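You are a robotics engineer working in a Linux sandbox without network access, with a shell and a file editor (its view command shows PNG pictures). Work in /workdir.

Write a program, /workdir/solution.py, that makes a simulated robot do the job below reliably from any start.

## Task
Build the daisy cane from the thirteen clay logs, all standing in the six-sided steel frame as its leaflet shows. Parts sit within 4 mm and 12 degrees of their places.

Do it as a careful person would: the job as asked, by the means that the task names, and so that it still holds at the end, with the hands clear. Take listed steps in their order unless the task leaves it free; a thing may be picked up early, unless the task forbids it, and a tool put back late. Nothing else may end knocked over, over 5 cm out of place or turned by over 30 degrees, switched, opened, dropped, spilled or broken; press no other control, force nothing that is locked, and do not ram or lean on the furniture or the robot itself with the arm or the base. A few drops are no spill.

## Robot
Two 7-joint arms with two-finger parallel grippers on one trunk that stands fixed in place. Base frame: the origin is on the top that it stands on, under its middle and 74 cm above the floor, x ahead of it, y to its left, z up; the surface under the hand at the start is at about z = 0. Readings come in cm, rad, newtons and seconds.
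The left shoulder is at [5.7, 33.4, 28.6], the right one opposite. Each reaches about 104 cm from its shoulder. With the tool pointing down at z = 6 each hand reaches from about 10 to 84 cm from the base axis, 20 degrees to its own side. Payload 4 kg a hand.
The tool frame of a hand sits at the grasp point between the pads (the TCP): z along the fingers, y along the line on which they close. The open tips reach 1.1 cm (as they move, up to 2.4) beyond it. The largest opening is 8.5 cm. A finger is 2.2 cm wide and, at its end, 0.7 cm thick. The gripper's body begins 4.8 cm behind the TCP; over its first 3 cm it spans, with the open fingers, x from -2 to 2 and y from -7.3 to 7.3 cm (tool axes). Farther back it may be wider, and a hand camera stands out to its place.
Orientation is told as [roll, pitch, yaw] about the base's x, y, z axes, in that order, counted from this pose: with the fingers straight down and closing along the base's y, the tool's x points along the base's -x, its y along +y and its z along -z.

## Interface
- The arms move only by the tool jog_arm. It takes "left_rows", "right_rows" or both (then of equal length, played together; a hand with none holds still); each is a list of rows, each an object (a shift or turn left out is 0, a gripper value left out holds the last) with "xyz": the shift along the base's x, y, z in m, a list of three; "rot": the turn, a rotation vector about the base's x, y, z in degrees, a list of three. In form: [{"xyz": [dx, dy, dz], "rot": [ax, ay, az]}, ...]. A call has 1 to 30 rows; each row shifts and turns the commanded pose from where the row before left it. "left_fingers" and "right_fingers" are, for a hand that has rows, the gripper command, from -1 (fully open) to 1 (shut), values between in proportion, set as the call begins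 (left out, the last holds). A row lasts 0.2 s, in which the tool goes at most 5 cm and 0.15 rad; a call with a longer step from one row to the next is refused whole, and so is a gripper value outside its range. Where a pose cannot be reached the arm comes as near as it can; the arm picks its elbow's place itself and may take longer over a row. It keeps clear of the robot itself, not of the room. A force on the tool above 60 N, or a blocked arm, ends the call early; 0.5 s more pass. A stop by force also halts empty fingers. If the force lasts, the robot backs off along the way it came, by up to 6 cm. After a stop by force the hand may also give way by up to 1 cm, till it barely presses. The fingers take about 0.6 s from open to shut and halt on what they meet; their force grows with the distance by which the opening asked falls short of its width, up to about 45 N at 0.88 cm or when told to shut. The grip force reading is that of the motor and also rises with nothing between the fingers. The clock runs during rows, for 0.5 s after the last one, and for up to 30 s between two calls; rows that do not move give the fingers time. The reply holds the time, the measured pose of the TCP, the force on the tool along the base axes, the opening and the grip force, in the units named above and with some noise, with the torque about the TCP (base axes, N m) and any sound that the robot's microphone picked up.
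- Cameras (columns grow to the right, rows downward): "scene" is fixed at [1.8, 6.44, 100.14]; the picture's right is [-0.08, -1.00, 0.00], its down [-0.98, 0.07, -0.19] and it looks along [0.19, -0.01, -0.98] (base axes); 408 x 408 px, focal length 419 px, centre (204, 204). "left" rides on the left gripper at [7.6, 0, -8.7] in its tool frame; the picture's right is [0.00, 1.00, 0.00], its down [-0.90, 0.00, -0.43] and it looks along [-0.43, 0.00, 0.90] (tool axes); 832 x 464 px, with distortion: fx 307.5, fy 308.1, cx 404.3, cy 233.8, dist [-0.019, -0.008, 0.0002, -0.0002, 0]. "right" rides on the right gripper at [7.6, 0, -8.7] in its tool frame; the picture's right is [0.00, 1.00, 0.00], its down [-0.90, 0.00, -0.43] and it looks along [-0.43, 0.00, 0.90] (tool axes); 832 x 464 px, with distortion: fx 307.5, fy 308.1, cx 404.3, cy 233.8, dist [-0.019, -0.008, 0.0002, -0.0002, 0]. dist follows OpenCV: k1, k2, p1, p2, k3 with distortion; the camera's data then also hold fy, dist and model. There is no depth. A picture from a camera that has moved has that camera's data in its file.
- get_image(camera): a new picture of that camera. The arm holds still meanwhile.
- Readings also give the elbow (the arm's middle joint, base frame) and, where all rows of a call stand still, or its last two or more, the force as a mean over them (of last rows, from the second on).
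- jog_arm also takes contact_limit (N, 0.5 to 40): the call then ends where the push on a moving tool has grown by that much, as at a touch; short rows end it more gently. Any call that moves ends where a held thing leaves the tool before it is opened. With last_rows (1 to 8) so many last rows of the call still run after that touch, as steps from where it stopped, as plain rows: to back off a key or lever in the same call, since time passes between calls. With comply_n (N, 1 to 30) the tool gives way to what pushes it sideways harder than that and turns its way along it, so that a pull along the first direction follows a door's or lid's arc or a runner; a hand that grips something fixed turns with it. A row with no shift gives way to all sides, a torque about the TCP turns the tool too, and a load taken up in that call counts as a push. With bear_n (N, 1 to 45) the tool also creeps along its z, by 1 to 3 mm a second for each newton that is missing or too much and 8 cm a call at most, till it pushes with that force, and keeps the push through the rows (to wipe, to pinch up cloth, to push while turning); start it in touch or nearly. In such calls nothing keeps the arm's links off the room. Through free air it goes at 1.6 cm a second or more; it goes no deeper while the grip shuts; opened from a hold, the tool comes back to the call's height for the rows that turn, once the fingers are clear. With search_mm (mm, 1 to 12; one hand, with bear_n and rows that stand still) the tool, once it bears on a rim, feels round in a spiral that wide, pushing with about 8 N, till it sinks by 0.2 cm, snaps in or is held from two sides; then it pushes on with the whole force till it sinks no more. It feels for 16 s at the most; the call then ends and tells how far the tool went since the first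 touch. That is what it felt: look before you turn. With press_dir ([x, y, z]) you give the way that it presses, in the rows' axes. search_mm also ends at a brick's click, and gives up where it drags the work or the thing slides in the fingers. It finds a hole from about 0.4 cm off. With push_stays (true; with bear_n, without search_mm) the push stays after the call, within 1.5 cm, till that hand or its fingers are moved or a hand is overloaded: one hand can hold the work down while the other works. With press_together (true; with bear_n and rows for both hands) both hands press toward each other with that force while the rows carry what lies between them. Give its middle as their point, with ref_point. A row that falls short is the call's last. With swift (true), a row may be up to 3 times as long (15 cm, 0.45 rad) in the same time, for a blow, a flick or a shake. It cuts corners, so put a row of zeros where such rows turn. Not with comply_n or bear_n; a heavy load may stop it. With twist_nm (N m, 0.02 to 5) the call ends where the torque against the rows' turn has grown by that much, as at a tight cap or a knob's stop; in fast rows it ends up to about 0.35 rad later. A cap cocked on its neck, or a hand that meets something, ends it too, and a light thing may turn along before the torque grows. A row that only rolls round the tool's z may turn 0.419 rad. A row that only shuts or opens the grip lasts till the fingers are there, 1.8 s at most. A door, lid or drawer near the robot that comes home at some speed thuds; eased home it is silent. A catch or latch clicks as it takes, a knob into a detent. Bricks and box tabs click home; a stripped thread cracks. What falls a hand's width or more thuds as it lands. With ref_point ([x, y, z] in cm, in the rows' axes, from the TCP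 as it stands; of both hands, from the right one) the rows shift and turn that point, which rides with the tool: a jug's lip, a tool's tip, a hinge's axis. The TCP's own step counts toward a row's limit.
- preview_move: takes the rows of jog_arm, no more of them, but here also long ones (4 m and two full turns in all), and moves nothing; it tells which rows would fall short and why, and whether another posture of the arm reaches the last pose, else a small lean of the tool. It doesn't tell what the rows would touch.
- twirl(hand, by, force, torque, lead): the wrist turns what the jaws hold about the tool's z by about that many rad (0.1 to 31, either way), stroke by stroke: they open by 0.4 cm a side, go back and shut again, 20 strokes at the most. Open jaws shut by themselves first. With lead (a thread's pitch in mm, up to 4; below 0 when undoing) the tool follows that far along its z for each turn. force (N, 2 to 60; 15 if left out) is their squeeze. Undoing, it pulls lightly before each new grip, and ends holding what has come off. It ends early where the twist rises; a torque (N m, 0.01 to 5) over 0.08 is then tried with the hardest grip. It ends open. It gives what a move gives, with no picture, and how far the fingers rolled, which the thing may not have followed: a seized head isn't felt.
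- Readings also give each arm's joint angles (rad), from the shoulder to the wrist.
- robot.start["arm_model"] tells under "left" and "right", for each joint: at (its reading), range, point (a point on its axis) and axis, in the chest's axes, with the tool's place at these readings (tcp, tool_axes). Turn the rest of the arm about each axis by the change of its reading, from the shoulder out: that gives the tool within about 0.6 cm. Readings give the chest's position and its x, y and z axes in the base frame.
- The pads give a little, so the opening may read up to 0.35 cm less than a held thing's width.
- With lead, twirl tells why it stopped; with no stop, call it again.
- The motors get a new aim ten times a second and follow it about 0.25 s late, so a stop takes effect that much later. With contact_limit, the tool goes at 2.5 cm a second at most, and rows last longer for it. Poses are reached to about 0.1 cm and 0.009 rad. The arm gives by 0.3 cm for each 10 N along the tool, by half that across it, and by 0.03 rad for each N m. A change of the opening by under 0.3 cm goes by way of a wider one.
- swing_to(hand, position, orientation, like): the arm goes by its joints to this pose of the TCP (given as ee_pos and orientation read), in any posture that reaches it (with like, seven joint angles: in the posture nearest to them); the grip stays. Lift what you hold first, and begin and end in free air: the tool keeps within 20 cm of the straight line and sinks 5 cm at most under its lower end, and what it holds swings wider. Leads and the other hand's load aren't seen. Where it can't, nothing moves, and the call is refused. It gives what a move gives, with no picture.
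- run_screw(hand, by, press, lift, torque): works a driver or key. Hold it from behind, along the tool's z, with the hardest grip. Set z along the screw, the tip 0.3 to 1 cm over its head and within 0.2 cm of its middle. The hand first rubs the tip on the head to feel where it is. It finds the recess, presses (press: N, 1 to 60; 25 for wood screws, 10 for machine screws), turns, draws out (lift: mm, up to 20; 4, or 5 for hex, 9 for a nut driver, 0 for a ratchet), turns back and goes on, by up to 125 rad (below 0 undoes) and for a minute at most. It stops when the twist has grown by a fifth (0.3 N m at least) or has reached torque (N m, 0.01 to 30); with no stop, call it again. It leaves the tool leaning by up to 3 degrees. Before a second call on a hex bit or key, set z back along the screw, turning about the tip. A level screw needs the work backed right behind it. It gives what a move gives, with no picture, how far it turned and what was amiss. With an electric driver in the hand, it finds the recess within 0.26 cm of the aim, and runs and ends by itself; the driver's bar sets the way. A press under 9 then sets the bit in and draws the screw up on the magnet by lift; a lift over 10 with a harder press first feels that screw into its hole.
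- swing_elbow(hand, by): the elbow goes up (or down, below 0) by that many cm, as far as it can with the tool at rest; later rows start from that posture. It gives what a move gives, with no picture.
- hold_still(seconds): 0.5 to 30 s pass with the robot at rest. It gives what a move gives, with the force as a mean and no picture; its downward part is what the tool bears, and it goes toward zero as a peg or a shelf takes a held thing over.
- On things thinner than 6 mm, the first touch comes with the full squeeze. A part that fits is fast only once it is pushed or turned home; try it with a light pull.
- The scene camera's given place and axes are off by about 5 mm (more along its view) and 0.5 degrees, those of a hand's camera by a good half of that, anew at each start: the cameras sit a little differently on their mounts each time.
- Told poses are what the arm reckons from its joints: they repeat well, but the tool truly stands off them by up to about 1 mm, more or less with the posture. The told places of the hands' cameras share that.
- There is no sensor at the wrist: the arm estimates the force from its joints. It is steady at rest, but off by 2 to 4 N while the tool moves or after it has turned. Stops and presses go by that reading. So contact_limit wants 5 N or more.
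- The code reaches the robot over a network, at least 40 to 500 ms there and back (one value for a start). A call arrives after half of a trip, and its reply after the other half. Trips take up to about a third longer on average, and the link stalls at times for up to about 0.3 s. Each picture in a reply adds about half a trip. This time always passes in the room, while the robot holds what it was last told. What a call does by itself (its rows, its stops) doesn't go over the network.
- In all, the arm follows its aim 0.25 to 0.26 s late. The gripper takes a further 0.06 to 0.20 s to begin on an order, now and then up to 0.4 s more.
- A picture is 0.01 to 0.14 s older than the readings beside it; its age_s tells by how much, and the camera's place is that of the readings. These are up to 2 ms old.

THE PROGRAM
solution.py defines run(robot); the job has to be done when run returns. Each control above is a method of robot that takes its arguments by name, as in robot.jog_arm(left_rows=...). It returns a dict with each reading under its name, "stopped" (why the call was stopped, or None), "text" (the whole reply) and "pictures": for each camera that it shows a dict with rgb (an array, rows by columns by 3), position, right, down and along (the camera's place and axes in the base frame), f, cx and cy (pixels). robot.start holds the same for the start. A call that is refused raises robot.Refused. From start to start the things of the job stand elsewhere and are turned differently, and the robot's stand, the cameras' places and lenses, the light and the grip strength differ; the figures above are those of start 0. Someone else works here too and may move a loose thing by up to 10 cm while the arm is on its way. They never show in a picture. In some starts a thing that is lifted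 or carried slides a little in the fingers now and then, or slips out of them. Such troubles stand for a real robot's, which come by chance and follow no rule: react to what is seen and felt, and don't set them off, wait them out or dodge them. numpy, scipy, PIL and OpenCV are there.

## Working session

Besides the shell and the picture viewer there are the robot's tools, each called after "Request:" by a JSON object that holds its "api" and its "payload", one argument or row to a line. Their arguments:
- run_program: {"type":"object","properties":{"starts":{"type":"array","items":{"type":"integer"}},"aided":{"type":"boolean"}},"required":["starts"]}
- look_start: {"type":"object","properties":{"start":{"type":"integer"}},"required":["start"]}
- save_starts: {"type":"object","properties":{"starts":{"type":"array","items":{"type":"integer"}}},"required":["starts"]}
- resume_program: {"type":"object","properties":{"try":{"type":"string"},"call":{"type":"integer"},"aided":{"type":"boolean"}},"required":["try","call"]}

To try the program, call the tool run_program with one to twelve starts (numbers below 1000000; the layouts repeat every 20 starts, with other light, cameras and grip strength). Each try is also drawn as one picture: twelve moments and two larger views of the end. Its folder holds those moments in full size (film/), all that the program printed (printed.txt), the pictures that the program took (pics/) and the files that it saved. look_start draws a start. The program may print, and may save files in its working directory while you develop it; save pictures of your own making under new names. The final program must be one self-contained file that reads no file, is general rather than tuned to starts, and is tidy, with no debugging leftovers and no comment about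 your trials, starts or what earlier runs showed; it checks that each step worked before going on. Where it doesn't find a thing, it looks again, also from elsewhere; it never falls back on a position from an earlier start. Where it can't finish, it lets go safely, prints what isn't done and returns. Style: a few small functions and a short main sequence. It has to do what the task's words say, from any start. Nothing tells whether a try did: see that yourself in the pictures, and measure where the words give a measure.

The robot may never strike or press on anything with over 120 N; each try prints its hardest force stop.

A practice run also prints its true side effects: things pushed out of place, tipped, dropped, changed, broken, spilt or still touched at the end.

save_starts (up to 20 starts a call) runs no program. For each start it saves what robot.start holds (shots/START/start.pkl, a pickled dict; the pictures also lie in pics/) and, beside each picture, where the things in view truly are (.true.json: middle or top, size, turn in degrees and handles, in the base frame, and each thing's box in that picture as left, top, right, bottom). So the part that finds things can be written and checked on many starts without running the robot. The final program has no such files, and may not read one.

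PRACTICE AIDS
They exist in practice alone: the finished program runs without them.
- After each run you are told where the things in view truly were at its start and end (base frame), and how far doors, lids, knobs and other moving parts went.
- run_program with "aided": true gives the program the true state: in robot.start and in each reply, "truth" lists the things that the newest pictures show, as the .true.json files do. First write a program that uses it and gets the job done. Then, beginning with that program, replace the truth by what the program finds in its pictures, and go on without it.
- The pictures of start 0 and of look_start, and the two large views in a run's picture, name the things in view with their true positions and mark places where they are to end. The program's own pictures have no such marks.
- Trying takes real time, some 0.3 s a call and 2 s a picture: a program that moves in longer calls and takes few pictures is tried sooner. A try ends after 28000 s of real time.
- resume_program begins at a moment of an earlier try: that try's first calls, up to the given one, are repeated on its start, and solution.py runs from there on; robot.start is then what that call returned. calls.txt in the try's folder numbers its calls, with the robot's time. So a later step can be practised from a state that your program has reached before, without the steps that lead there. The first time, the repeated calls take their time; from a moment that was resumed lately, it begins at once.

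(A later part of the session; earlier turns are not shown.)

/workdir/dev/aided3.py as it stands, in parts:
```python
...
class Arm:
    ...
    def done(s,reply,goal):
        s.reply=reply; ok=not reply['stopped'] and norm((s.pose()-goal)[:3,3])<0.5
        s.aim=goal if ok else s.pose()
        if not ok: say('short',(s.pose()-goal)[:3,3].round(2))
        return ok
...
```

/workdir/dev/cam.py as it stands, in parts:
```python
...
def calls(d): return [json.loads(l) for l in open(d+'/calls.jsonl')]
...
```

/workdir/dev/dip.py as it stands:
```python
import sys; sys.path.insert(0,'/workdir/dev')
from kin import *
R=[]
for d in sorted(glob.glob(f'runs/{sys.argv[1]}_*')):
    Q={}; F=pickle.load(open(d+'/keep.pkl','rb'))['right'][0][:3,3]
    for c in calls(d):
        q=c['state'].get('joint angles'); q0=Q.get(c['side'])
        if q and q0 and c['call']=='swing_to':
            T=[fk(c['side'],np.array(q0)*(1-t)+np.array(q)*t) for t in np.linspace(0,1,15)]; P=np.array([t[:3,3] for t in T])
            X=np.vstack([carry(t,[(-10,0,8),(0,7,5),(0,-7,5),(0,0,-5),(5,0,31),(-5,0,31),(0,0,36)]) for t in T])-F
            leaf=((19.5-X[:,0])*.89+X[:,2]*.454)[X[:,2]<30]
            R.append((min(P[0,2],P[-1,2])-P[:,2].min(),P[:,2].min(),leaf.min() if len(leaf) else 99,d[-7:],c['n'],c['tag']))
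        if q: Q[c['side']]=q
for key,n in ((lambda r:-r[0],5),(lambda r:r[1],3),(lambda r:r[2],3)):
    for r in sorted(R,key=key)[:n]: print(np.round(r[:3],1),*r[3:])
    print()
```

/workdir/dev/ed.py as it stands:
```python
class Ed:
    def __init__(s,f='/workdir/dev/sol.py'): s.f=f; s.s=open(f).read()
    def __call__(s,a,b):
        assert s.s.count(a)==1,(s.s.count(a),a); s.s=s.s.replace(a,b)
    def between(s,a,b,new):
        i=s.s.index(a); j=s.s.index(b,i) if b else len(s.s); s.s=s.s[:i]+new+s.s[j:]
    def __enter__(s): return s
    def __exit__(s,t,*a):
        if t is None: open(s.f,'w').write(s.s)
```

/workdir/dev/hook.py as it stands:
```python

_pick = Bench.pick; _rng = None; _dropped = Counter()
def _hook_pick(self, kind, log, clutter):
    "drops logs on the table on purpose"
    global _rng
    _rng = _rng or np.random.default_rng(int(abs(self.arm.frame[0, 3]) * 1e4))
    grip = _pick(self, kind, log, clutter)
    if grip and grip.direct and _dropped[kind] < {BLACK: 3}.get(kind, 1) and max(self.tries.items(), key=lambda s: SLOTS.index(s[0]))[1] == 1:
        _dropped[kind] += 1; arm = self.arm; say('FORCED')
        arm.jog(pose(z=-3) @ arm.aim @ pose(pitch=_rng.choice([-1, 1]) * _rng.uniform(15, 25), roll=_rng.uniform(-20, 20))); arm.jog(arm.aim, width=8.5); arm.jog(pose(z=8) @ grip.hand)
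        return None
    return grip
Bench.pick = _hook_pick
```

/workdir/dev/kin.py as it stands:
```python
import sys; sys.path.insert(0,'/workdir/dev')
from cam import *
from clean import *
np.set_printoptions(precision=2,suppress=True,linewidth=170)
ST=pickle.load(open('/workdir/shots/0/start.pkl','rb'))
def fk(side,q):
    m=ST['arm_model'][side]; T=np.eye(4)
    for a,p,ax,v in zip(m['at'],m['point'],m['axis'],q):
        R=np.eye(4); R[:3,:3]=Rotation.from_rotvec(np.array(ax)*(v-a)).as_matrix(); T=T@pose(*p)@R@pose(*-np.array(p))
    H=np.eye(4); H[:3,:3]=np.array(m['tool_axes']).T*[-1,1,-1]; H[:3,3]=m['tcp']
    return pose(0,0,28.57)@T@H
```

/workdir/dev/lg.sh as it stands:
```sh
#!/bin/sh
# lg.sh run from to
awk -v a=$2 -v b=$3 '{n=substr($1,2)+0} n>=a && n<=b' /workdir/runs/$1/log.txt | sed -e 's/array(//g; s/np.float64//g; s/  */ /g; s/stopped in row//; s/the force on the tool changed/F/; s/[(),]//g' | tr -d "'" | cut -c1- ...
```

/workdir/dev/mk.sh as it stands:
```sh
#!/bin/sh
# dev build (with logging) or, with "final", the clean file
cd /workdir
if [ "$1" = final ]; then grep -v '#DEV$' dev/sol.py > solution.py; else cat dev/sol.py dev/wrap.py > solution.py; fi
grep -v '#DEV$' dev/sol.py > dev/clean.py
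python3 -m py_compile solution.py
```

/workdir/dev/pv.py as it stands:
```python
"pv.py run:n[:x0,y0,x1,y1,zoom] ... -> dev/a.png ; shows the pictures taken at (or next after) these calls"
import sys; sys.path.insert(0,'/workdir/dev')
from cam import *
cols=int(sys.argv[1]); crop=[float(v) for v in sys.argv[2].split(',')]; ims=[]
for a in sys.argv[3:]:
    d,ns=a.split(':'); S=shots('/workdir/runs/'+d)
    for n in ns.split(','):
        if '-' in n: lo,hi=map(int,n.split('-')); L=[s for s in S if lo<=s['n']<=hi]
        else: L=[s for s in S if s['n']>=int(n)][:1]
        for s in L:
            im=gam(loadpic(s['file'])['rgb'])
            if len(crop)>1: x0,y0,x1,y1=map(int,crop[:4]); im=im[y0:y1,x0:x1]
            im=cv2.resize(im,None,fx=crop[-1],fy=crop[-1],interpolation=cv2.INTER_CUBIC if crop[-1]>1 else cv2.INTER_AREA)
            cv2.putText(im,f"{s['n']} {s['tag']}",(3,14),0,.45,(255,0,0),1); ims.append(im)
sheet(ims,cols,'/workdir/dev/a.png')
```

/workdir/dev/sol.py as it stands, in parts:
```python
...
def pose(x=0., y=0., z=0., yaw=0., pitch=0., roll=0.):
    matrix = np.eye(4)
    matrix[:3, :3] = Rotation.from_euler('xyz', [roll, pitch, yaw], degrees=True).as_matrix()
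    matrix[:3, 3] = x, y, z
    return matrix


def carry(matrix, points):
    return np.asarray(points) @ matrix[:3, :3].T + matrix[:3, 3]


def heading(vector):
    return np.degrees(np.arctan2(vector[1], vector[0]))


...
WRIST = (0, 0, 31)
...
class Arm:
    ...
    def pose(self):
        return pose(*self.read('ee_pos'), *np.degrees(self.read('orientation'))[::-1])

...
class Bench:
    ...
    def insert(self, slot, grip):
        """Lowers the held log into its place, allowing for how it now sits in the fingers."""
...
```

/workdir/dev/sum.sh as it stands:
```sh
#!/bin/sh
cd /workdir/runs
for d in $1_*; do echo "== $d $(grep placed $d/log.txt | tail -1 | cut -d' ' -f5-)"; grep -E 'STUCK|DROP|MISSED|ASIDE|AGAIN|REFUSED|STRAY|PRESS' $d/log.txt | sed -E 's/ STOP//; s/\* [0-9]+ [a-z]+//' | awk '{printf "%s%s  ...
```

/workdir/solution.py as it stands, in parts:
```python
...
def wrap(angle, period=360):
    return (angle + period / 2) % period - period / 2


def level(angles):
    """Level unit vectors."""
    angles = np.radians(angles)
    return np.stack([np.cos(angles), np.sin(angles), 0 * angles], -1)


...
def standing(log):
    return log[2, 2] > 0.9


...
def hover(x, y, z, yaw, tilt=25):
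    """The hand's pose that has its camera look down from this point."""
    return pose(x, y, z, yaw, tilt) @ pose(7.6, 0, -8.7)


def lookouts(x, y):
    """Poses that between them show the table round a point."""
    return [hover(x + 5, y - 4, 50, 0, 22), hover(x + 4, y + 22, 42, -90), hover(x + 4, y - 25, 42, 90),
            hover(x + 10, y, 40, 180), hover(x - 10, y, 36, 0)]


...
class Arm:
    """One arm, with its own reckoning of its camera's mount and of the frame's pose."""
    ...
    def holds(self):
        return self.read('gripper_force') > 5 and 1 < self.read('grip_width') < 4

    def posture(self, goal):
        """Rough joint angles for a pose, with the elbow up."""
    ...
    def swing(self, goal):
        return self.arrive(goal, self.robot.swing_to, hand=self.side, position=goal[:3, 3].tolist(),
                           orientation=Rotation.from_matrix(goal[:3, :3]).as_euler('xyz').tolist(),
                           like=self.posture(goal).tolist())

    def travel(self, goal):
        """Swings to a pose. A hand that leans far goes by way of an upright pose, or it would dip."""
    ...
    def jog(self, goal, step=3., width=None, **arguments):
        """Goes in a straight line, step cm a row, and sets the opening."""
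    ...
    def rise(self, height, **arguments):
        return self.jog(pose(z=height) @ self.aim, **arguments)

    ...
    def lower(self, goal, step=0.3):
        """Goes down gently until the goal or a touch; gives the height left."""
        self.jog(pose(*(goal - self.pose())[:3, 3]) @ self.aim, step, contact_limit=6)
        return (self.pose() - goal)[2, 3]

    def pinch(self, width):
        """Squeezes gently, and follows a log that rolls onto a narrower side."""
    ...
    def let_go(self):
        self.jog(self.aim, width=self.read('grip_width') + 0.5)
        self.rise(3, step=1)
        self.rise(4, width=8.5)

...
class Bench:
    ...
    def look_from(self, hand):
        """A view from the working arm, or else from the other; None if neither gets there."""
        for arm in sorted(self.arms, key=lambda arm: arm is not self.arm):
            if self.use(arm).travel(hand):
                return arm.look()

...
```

View /workdir/dev/a.png

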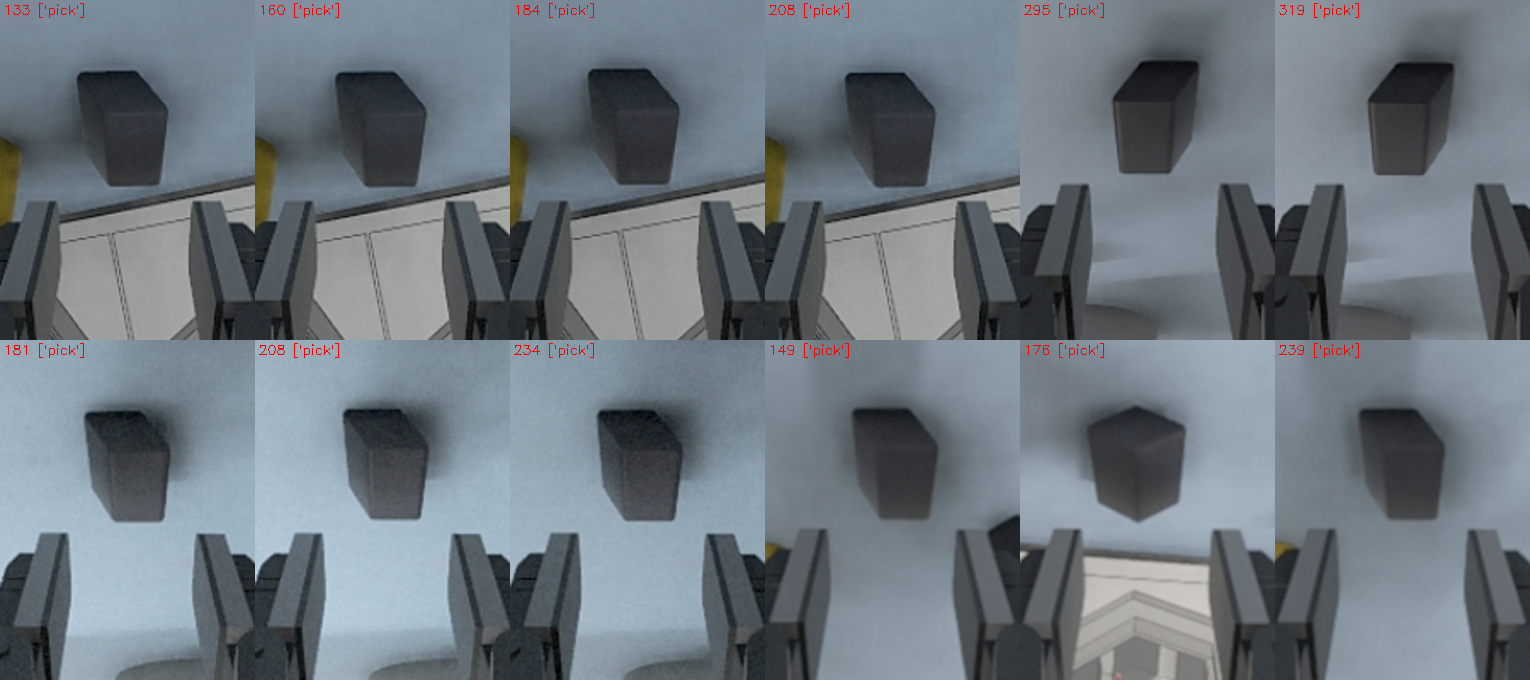

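```bash
cd /workdir && OMP_NUM_THREADS=1 python3 - <<'EOF'
import sys; sys.path.insert(0,'/workdir/dev')
from kin import *
C=calls('runs/014_start1')
for c in C[211:214]: print(c['n'],c['state'].get('joint angles'),c['state'].get('elbow'),c['stopped'])
C=calls('runs/014_start5'); done=set()
for c in C:
    for t in c['truth'] or []:
        for nm,p in (('white',(10.4,14.1)),('black',(25.5,16.7))):
            if nm in t['name'] and norm(np.array(t['centre'][:2])-p)<.15 and nm not in done and t['centre'][2]<3: done.add(nm); print(nm,c['n'],c['call'],c['stack'],c['state'].get('ee_pos'),c['state'].get('orientation'))
# joint conventions
for side,sg in(('left',1),('right',-1)):
    q=np.array([.4,.5,0,1.7,.6,.8,-1.1]); H=fk(side,q); w=carry(H,WRIST)-[6,33*sg,28.6]
    print(side,heading(w),Rotation.from_matrix((inv(pose(yaw=heading(w),pitch=np.degrees(2.2)))@H@pose(roll=180))[:3,:3]).as_euler('ZYZ'))
EOF
dev/lg.sh 014_start10 162 176; grep -n -B12 -m1 '1.6/1.5' runs/014_start5/log.txt | sed -e 's/array(//g; s/np.float64//g; s/  */ /g' | cut -c1-140;  python3 dev/pv.py 3 250,100,560,350,1.5 014_start10:166,170 014_start1:128
```

```text
212 [1.056, 0.511, -0.03, 1.669, 0.019, 0.962, 1.637] [16.6, -15.31, 65.32] None
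213 [-0.159, 0.211, 0.04, 2.14, -0.016, 0.792, 1.785] [14.61, -34.89, 69.7] None
214 [-0.552, 0.665, -0.503, 2.278, -0.466, 0.449, 2.288] [27.6, -47.0, 61.91] stopped (right hand): the arm was blocked (upper arm on something outside); the commanded pose is now the measured one
white 198 jog_arm ['arrive', 'jog', '_hook_pick', 'fill'] [17.46, 5.91, 9.05] [-0.003, 0.288, -1.915]
black 822 jog_arm ['arrive', 'jog', 'rise', 'let_go', 'insert', 'fill'] [25.17, 16.89, 9.45] [0.002, -0.004, -1.583]
left -23.12433050087762 [ 0.6  0.8 -1.1]
right 23.10690529459297 [-0.6  0.8  1.1]
[162] placed 0.2/0.2
[162] * 1 black 
[168] fit recognise 0.66 0.78 [-0.05 0.29 -0.07] -1 90
[168] PICK black [46.2 8.8 0.7] [-81 60 -90]
[168] way right False 9.5 [ 9 -30 0] 2.23
[176] fit pick 0.38 0.95 [-0.01 0.29 -0.07] 0 90
[176] MISSED False
270-[794] * 4 black 
271-[800] fit recognise 0.97 0.9 ([ 0.05, -0.07, 0. ]), 0, 0)
272-[800] PICK black [17.5 5.6 1.8] [69 0 0]
273-[800] way right True 0.2 [-171 0 0] 1.45
274-[810] fit pick 0.87 0.71 ([-0. , 0.03, 0. ]), 0, 0)
275-[812] grip 1984.2 ([ 0.02, 0.04, -2.72]), 'tilt', 0) w 1.48 18.4
276-[813] lift 1985.8 ([ 0. , -0.01, -2.72]), 'tilt', 0) w 1.48 18.4
277-[817] fit insert 0.55 0.75 ([-0.06, -0.03, -0.16]), 0, 0)
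278-[817] over 1993.0 ([-0.01, -0.07, -2.76]), 'tilt', 0) w 1.48 18.7 est [ 0.01 -0.12 -2.92] [ 0.3 -0. ]
279-[820] STOP jog_arm ['lower', 'insert', 'fill'] stopped in row 16 (right hand): the force on the tool change None [25.11, 16.87, 6.42]
280-[820] short [ 0.14 -0.05 0.75]
281-[820] down 1999.1 ([-0.04, -0.12, -2.72]), 'tilt', 0) w 1.48 18.2
282:[829] placed 0.2/0.1 0.2/0.2 0.3/0.1 0.4/0.3 1.6/1.5
```

View /workdir/dev/a.png

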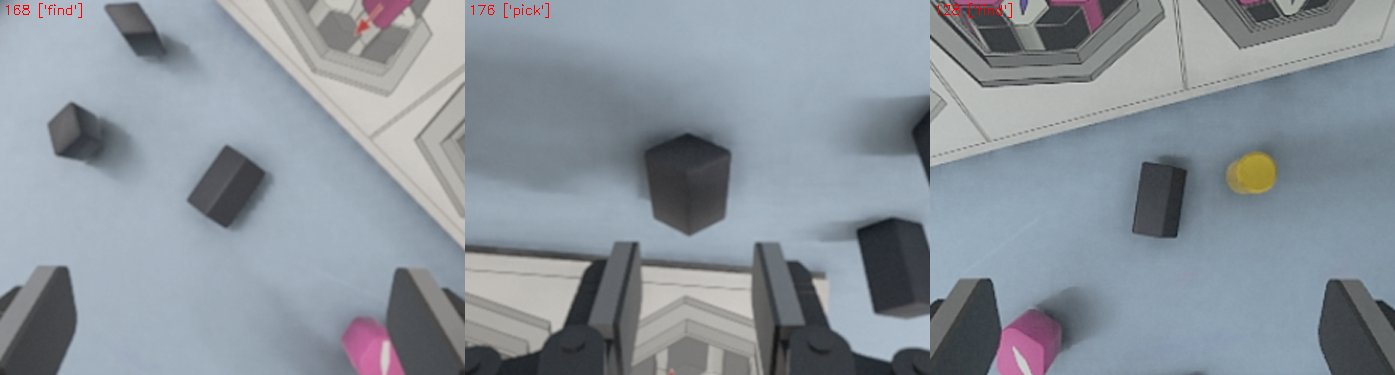

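```bash
cd /workdir && PYTHONPATH=dev python3 - <<'EOF'
from ed import Ed
with Ed() as e:
    e("pose(z=.03))","pose(z=-.05))"); e("pose(.1, 0, .1, 0, 4)","pose(.1, 0, .03, 0, 4)")
    e("""    return upright + [pose(*spot[:2], height, yaw, 90) @ pose(yaw=-normal)
                      for yaw in range(0, 180, 10) for normal, height, _ in kind.faces]""",
"""    return upright + [pose(*spot[:2], (kind.body @ level(down)).max(), yaw, 90) @ pose(yaw=-down)
                      for yaw in range(0, 180, 10) for down in range(0, kind.period, 30)]""")
    e("self.name, self.faces, self.period = name, faces, period\n        self.turns, self.depth, self.entry, self.release = turns, depth, entry, release",
      "self.name, self.period, self.turns, self.depth = name, period, turns, depth\n        self.entry, self.release = entry, release")
    e.between("def lookouts(","def outward",'''def lookouts(arm, x, y):
    """Poses that between them show the table round a point."""
    return [hover(x + 4, y / 2 + 9 * arm.sign, 48, 0, 22), hover(x + 4, y + 22, 42, -90),
            hover(x + 4, y - 25, 42, 90), hover(x + 10, y, 40, 180), hover(x - 10, y, 36, 0)]


''')
    e("lookouts(31, 0)","lookouts(arm, 31, 0)")
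    e("lookouts(*frame[:2, 3])","lookouts(self.arm, *frame[:2, 3])")
    e("(-6, 10, 4.5, 4.5, 3)","(-6, 10, 4.3, 3, 2.5)")
    e("5 * out ** 8 + out","15 * out ** 12 + out")
    e.between("        roll = np.clip(np.radians(wrap(180","    def arrive",'''        forearm = pose(yaw=heading(wrist), pitch=np.degrees(lift))
        twist, bend, roll = Rotation.from_matrix((inv(forearm) @ goal @ pose(roll=180))[:3, :3]).as_euler('ZYZ')
        if abs(twist) > np.pi / 2:
            twist, bend, roll = wrap(twist, np.pi), -bend, wrap(roll + np.pi, 2 * np.pi)
        return np.array([-self.sign * np.radians(heading(wrist)), lift, 0, elbow,
                         self.sign * twist, bend, self.sign * np.clip(roll, -2.9, 2.9)])

''')
    e("Rough joint angles for a pose","The joint angles for a pose")
    e.between("    def travel(","    def jog(",'''    def travel(self, goal):
        """Swings to a pose. A hand that leans far dips in a swing, so it goes higher up and upright."""
        if min(self.aim[2, 2], goal[2, 2]) > 0.89:
            return self.swing(goal)
        self.rise(max(0, 15 - self.aim[2, 3]))
        for hand in (self.aim, goal):
            if hand[2, 2] <= 0.89:
                self.swing(pose(*carry(hand, WRIST)[:2], 18, heading(hand[:, 1]) - 90))
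        return self.swing(pose(z=max(0, 15 - goal[2, 3])) @ goal) and self.jog(goal)

''')
    e.between("    def pinch(","    def let_go(",'''    def pinch(self, width):
        """Squeezes a log of this width; the second call completes it if the log has rolled."""
        if not self.jog(self.aim, width=width - 0.5):
            self.jog(self.aim, width=width - 0.5)
        return self.holds()

''')
    e("arm.pinch(grip.width):","arm.pinch(grip.width if standing(log) else kind.thickness):")
    e("        self.marks = [","        self.thickness = np.ptp(self.body @ level(range(0, 180, 30)).T, axis=0).min()\n        self.marks = [")
    e("[.2, .2, 0, 3], (14, 5, 3), 0.45)","[.2, .2, 0, 3], (14, 5, 3))")
    e("(6, 3), 0.65)","(6, 3), 0.6)")
    e("@ hold) < 0.8 or not","@ hold) < 0.45 or not")
    e("""    def look_from(self, hand):
        \"\"\"A view from the working arm, or else from the other; None if neither gets there.\"\"\"
        for arm in sorted(self.arms, key=lambda arm: arm is not self.arm):""","""    def look_from(self, *hands):
        \"\"\"A view from the first pose that the working arm, or else the other, gets to; or None.\"\"\"
        for arm, hand in product(sorted(self.arms, key=lambda arm: arm is not self.arm), hands):""")
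    e("view = self.look_from(hover(*spot[:2], 24, heading(frame[:3, 3] - spot)))",
      "inward = heading(frame[:3, 3] - spot)\n                view = self.look_from(*(hover(*(spot + short * level(inward))[:2], 24, inward) for short in (0, 4, 8)))")
    e("if arm.lower(log @ hold) < 1:","if arm.rise(-5) and arm.lower(log @ hold) < 1:")
    e(".min() + 0.2 + 1.1 *",".min() + 0.1 + 1.1 *")
EOF
dev/mk.sh; cat dev/hook.py >> solution.py; sed -i 's/{BLACK: 3}/{BLACK: 2}/' dev/hook.py solution.py; OMP_NUM_THREADS=1 python3 - <<'EOF'
import sys; sys.path.insert(0,'/workdir/dev')
from kin import *
class R: start=ST
for side in('left','right'):
    a=Arm(R,side)
    for g in (pose(30,5,10,40,60),pose(40,-5,10,-100,-30),pose(30,10,10,170),pose(60,33*a.sign,59,180,50)):
        q=a.posture(g); print(q,round(norm((fk(side,q)-g)[:,3]),2),round(norm((fk(side,q)-g)[:,:3]),3))
EOF
```

```text
[ 0.24  0.91  0.    1.82 -1.45  2.36  1.14] 35.01 2.231
[ 0.55  0.64  0.    1.89 -0.61  2.2  -2.39] 44.39 2.292
[ 0.76  0.4   0.    2.17  0.    2.74 -0.59] 54.77 2.504
[-0.   -0.    0.    1.31  0.    2.27  0.  ] 37.65 1.72
[ 0.89  1.39  0.    0.52 -0.46  2.75  2.62] 15.75 0.731
[0.87 0.86 0.   1.37 0.59 2.67 1.01] 37.85 1.789
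[ 1.06  0.66  0.    1.64 -0.    2.48 -1.24] 45.21 2.067
[ 0.   -0.    0.    1.31 -0.    2.27 -0.  ] 37.64 1.72
```

Request:
{"api": "run_program", "payload": {
  "starts": [5,10,14,1],
  "aided": true
}}

```text
start 5: the program ran to its end; ended at 2280 s after 950 calls; force stops 0; side effects: none; picture: runs/015_start5/film.png
truly, at the start (base frame, cm): black filler log middle [4.2, 24.3, 1.8], turned 113.0 degrees; black filler log middle [15.7, 15.7, 1.8], turned 34.0 degrees; black filler log middle [38.2, 30.0, 1.8], turned -156.0 degrees; black filler log middle [12.9, -6.7, 1.8], turned -60.0 degrees; black filler log middle [39.0, 20.9, 1.8], turned -27.0 degrees; black filler log middle [41.0, 41.1, 1.8], turned 54.0 degrees; white petal log middle [33.9, 29.6, 1.8], turned -174.0 degrees; pink petal log middle [27.3, -15.4, 1.8], turned -41.0 degrees; white petal log middle [29.8, -8.7, 1.8], turned -99.0 degrees; pink petal log middle [10.7, 19.9, 1.8], turned -70.0 degrees; white petal log middle [10.8, 14.0, 1.8], turned -91.0 degrees; pink petal log middle [33.7, -1.7, 1.8], turned 13.0 degrees; round yellow log middle [39.8, -0.3, 1.8], turned 77.0 degrees; sign post middle [37.0, 61.3, 11.2], turned -90.0 degrees; sign post middle [37.0, 65.7, 11.2], turned -90.0 degrees; cane leaflet middle [55.8, 13.9, 13.3], turned -88.0 degrees
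truly, at the end (base frame, cm): black filler log middle [27.9, 11.5, 2.7], turned 91.0 degrees; pink petal log middle [10.6, 27.4, 1.0], turned 18.0 degrees; white petal log middle [29.2, 13.0, 2.7], turned -59.0 degrees; round yellow log middle [39.8, -0.3, 1.8], turned 77.0 degrees
Stopped: no pink log was found.
Not in place: pink log at -120 degrees, yellow log at 0 degrees
{'FORCED': 4, 'ASIDE': 43, 'REFUSED': 56, 'MISSED': 1}

start 10: the program ran to its end; ended at 2028 s after 906 calls; force stops 0; side effects: none; picture: runs/015_start10/film.png
truly, at the start (base frame, cm): black filler log middle [43.0, 15.5, 1.8], turned -61.0 degrees; black filler log middle [32.1, 7.7, 1.8], turned -12.0 degrees; black filler log middle [37.2, 7.8, 1.8], turned 106.0 degrees; black filler log middle [20.8, -21.4, 1.8], turned -178.0 degrees; black filler log middle [48.6, 16.9, 1.8], turned 19.0 degrees; black filler log middle [21.3, -7.6, 1.8], turned 129.0 degrees; white petal log middle [16.3, -3.0, 1.8], turned 90.0 degrees; pink petal log middle [32.4, -36.8, 1.8], turned 115.0 degrees; white petal log middle [48.2, -12.5, 1.8], turned -120.0 degrees; pink petal log middle [45.6, -2.4, 1.8], turned -138.0 degrees; white petal log middle [25.0, -14.3, 1.8], turned 18.0 degrees; pink petal log middle [33.7, -15.5, 1.8], turned 166.0 degrees; round yellow log middle [11.9, -24.3, 1.8], turned 119.0 degrees; cane leaflet middle [62.4, -5.0, 13.3], turned -90.0 degrees; slotted rail middle [35.5, 25.5, 1.0], turned 0.0 degrees; sign post middle [42.0, 41.3, 11.2], turned -90.0 degrees
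truly, at the end (base frame, cm): black filler log middle [30.1, -3.2, 2.4], turned 166.0 degrees; black filler log middle [35.6, -6.2, 2.7], turned 131.0 degrees; black filler log middle [32.3, -8.0, 2.7], turned 101.0 degrees; black filler log middle [29.8, -6.8, 2.5], turned 45.0 degrees; black filler log middle [32.9, -1.5, 2.7], turned -90.0 degrees; black filler log middle [36.0, -3.3, 2.7], turned -151.0 degrees; white petal log middle [34.2, -2.9, 2.7], turned 62.0 degrees; pink petal log middle [32.4, -36.8, 1.8], turned 115.0 degrees; white petal log middle [27.4, -14.0, 1.8], turned -179.0 degrees; pink petal log middle [45.6, -2.4, 1.8], turned -138.0 degrees; white petal log middle [33.3, -6.1, 2.7], turned -81.0 degrees; pink petal log middle [34.4, -17.7, 1.1], turned -165.0 degrees; round yellow log middle [11.9, -24.3, 1.8], turned 119.0 degrees
Stopped: no black log was found.
Not in place: black log at -30 degrees, black log at -90 degrees, black log at -150 degrees, black log at 150 degrees, white log at -60 degrees, white log at 180 degrees, pink log at 0 degrees, pink log at 120 degrees, pink log at -120 degrees, yellow log at 0 degrees
{'REFUSED': 12, 'FORCED': 3, 'ASIDE': 15, 'STUCK': 24}

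start 14: the program ran to its end; ended at 519 s after 178 calls; force stops 0; side effects: none; picture: runs/015_start14/film.png
truly, at the start (base frame, cm): black filler log middle [44.3, 3.7, 1.8], turned 162.0 degrees; black filler log middle [35.3, -33.6, 1.8], turned -119.0 degrees; black filler log middle [43.3, -37.1, 1.8], turned -54.0 degrees; black filler log middle [46.0, -18.9, 1.8], turned -73.0 degrees; black filler log middle [43.4, -49.4, 1.8], turned 17.0 degrees; black filler log middle [24.2, -21.9, 1.8], turned -152.0 degrees; white petal log middle [30.2, 10.3, 1.8], turned 139.0 degrees; pink petal log middle [27.0, -37.4, 1.8], turned -152.0 degrees; white petal log middle [41.7, -2.2, 1.8], turned -44.0 degrees; pink petal log middle [44.0, -9.8, 1.8], turned 139.0 degrees; white petal log middle [28.6, -27.0, 1.8], turned 126.0 degrees; pink petal log middle [40.5, -26.2, 1.8], turned 131.0 degrees; round yellow log middle [24.4, -11.4, 1.8], turned 18.0 degrees; cane leaflet middle [62.5, -13.3, 13.3], turned -90.0 degrees; sign post middle [42.0, 31.3, 11.2], turned -90.0 degrees; slotted rail middle [35.5, 15.5, 1.0], turned 0.0 degrees
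truly, at the end (base frame, cm): black filler log middle [44.3, 3.7, 1.8], turned 162.0 degrees; black filler log middle [26.3, -11.8, 0.8], turned 171.0 degrees; white petal log middle [30.2, 10.3, 1.8], turned 139.0 degrees; pink petal log middle [27.0, -37.4, 1.8], turned -152.0 degrees; white petal log middle [41.7, -2.2, 1.8], turned -44.0 degrees; pink petal log middle [44.0, -9.8, 1.8], turned 139.0 degrees; white petal log middle [31.3, -25.3, 1.8], turned 89.0 degrees; round yellow log middle [24.1, -10.9, 1.8], turned 20.0 degrees
Stopped: a black log is out of reach.
Not in place: black log at 30 degrees, black log at -30 degrees, black log at -90 degrees, black log at -150 degrees, black log at 150 degrees, black log at 90 degrees, white log at 60 degrees, white log at -60 degrees, white log at 180 degrees, pink log at 0 degrees, pink log at 120 degrees, pink log at -120 degrees, yellow log at 0 degrees
{'FORCED': 1, 'ASIDE': 1, 'DROP': 1, 'REFUSED': 3}

start 1: the program ran to its end; ended at 1266 s after 617 calls; force stops 0; side effects: pressed on wallx- with the arm or base; picture: runs/015_start1/film.png
truly, at the start (base frame, cm): black filler log middle [24.1, 18.4, 1.8], turned 76.0 degrees; black filler log middle [23.8, 22.7, 1.8], turned -121.0 degrees; black filler log middle [41.8, 3.4, 1.8], turned -22.0 degrees; black filler log middle [26.2, -14.6, 1.8], turned 89.0 degrees; black filler log middle [25.3, -11.0, 1.8], turned 70.0 degrees; black filler log middle [14.2, 7.6, 1.8], turned -143.0 degrees; white petal log middle [19.5, 6.4, 1.8], turned -13.0 degrees; pink petal log middle [25.5, -26.5, 1.8], turned 67.0 degrees; white petal log middle [37.5, 19.2, 1.8], turned -32.0 degrees; pink petal log middle [11.2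, -3.0, 1.8], turned -113.0 degrees; white petal log middle [29.8, -5.1, 1.8], turned 174.0 degrees; pink petal log middle [37.5, 9.0, 1.8], turned 14.0 degrees; round yellow log middle [42.7, -3.3, 1.8], turned 7.0 degrees; cane leaflet middle [56.8, 8.6, 13.3], turned -90.0 degrees; slotted rail middle [30.5, 35.5, 1.0], turned 0.0 degrees; sign post middle [37.0, 51.3, 11.2], turned -90.0 degrees
truly, at the end (base frame, cm): black filler log middle [23.1, 19.0, 1.8], turned 89.0 degrees; black filler log middle [31.1, 6.7, 2.7], turned 30.0 degrees; black filler log middle [26.1, 6.4, 1.6], turned -84.0 degrees; black filler log middle [26.2, -14.6, 1.8], turned 89.0 degrees; black filler log middle [20.1, -14.9, 1.8], turned 38.0 degrees; black filler log middle [28.5, 6.7, 2.6], turned -141.0 degrees; white petal log middle [20.0, 6.8, 1.8], turned -13.0 degrees; pink petal log middle [25.5, -26.5, 1.8], turned 67.0 degrees; white petal log middle [37.5, 19.2, 1.8], turned -32.0 degrees; pink petal log middle [11.2, -3.0, 1.8], turned -113.0 degrees; white petal log middle [29.0, 3.4, 1.9], turned -139.0 degrees; pink petal log middle [37.5, 9.0, 1.8], turned 14.0 degrees; round yellow log middle [42.7, -3.3, 1.8], turned 7.0 degrees
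Stopped: the hand does not get over the frame.
Not in place: black log at 30 degrees, black log at -30 degrees, black log at -90 degrees, black log at -150 degrees, black log at 150 degrees, black log at 90 degrees, white log at 60 degrees, white log at -60 degrees, white log at 180 degrees, pink log at 0 degrees, pink log at 120 degrees, pink log at -120 degrees, yellow log at 0 degrees
{'REFUSED': 15, 'FORCED': 1, 'ASIDE': 41, 'STUCK': 23, 'DROP': 1}
```

```bash
cd /workdir; dev/sum.sh 015; python3 dev/dip.py 015
```

```text
== 015_start1 -/3.0 -/6.9!
REFUSED[53] ASIDE[116] ASIDE[120] ASIDE[124] ASIDE[128] REFUSED[129] ASIDE[130] STUCK[168] STUCK[179] STUCK[190] STUCK[199] STUCK[210] STUCK[221] ASIDE[225] REFUSED[225] ASIDE[225] REFUSED[225] ASIDE[225] REFUSED[225] ASIDE[225] REFUSED[225] ASIDE[225] ASIDE[253] DROP[254] ASIDE[257] ASIDE[257] ASIDE[257] ASIDE[257] ASIDE[257] ASIDE[257] ASIDE[257] ASIDE[257] ASIDE[257] ASIDE[257] ASIDE[257] ASIDE
== 015_start10 0.3/0.3 1.3/1.9 2.2/2.2 -/1.2! -/1.3! 0.5/0.3 0.2/0.2 -/3.3
REFUSED[50] REFUSED[77] ASIDE[85] REFUSED[86] ASIDE[88] REFUSED[90] REFUSED[90] ASIDE[90] ASIDE[93] REFUSED[96] ASIDE[96] REFUSED[97] REFUSED[97] ASIDE[97] ASIDE[185] REFUSED[187] REFUSED[187] ASIDE[187] REFUSED[188] REFUSED[188] ASIDE[188] ASIDE[191] ASIDE[449] STUCK[522] STUCK[533] STUCK[544] STUCK[554] STUCK[563] STUCK[571] ASIDE[575] STUCK[609] STUCK[619] STUCK[630] STUCK[639] STUCK[650] STUCK
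== 015_start14 
ASIDE[82] DROP[84] REFUSED[160] REFUSED[171] REFUSED[171] 
== 015_start5 0.2/0.5 0.3/0.3 0.1/0.3 0.2/0.1 0.2/0.2 0.3/0.1 0.2/0.1 0.2/0.2 0.2/0.2 0.1/0.3 0.3/0.2
ASIDE[86] REFUSED[88] REFUSED[88] ASIDE[88] REFUSED[90] ASIDE[90] ASIDE[93] REFUSED[94] REFUSED[94] ASIDE[94] REFUSED[95] REFUSED[95] ASIDE[95] REFUSED[96] REFUSED[96] ASIDE[96] ASIDE[186] REFUSED[189] ASIDE[189] REFUSED[191] ASIDE[191] REFUSED[193] ASIDE[193] REFUSED[195] ASIDE[195] REFUSED[197] ASIDE[197] REFUSED[259] ASIDE[259] REFUSED[284] ASIDE[284] REFUSED[284] ASIDE[284] REFUSED[284] ASIDE[
[12.8 -0.3 12.8] _start1 353 ['pick']
[10.8  1.7 16.9] _start1 291 ['stand_aside']
[10.1  2.7 27.3] start10 594 ['pick']
[ 9.7  3.  26.7] start10 768 ['pick']
[ 9.5  2.4 20.7] _start5 475 ['stand_aside']

[12.8 -0.3 12.8] _start1 353 ['pick']
[ 9.1  1.4 17.7] _start5 749 ['inspect']
[10.8  1.7 16.9] _start1 291 ['stand_aside']

[  0.   10.5 -12.9] _start5 216 ['find']
[  0.   10.5 -12.8] _start5 686 ['find']
[  0.   10.5 -10.6] _start5 247 ['find']
```

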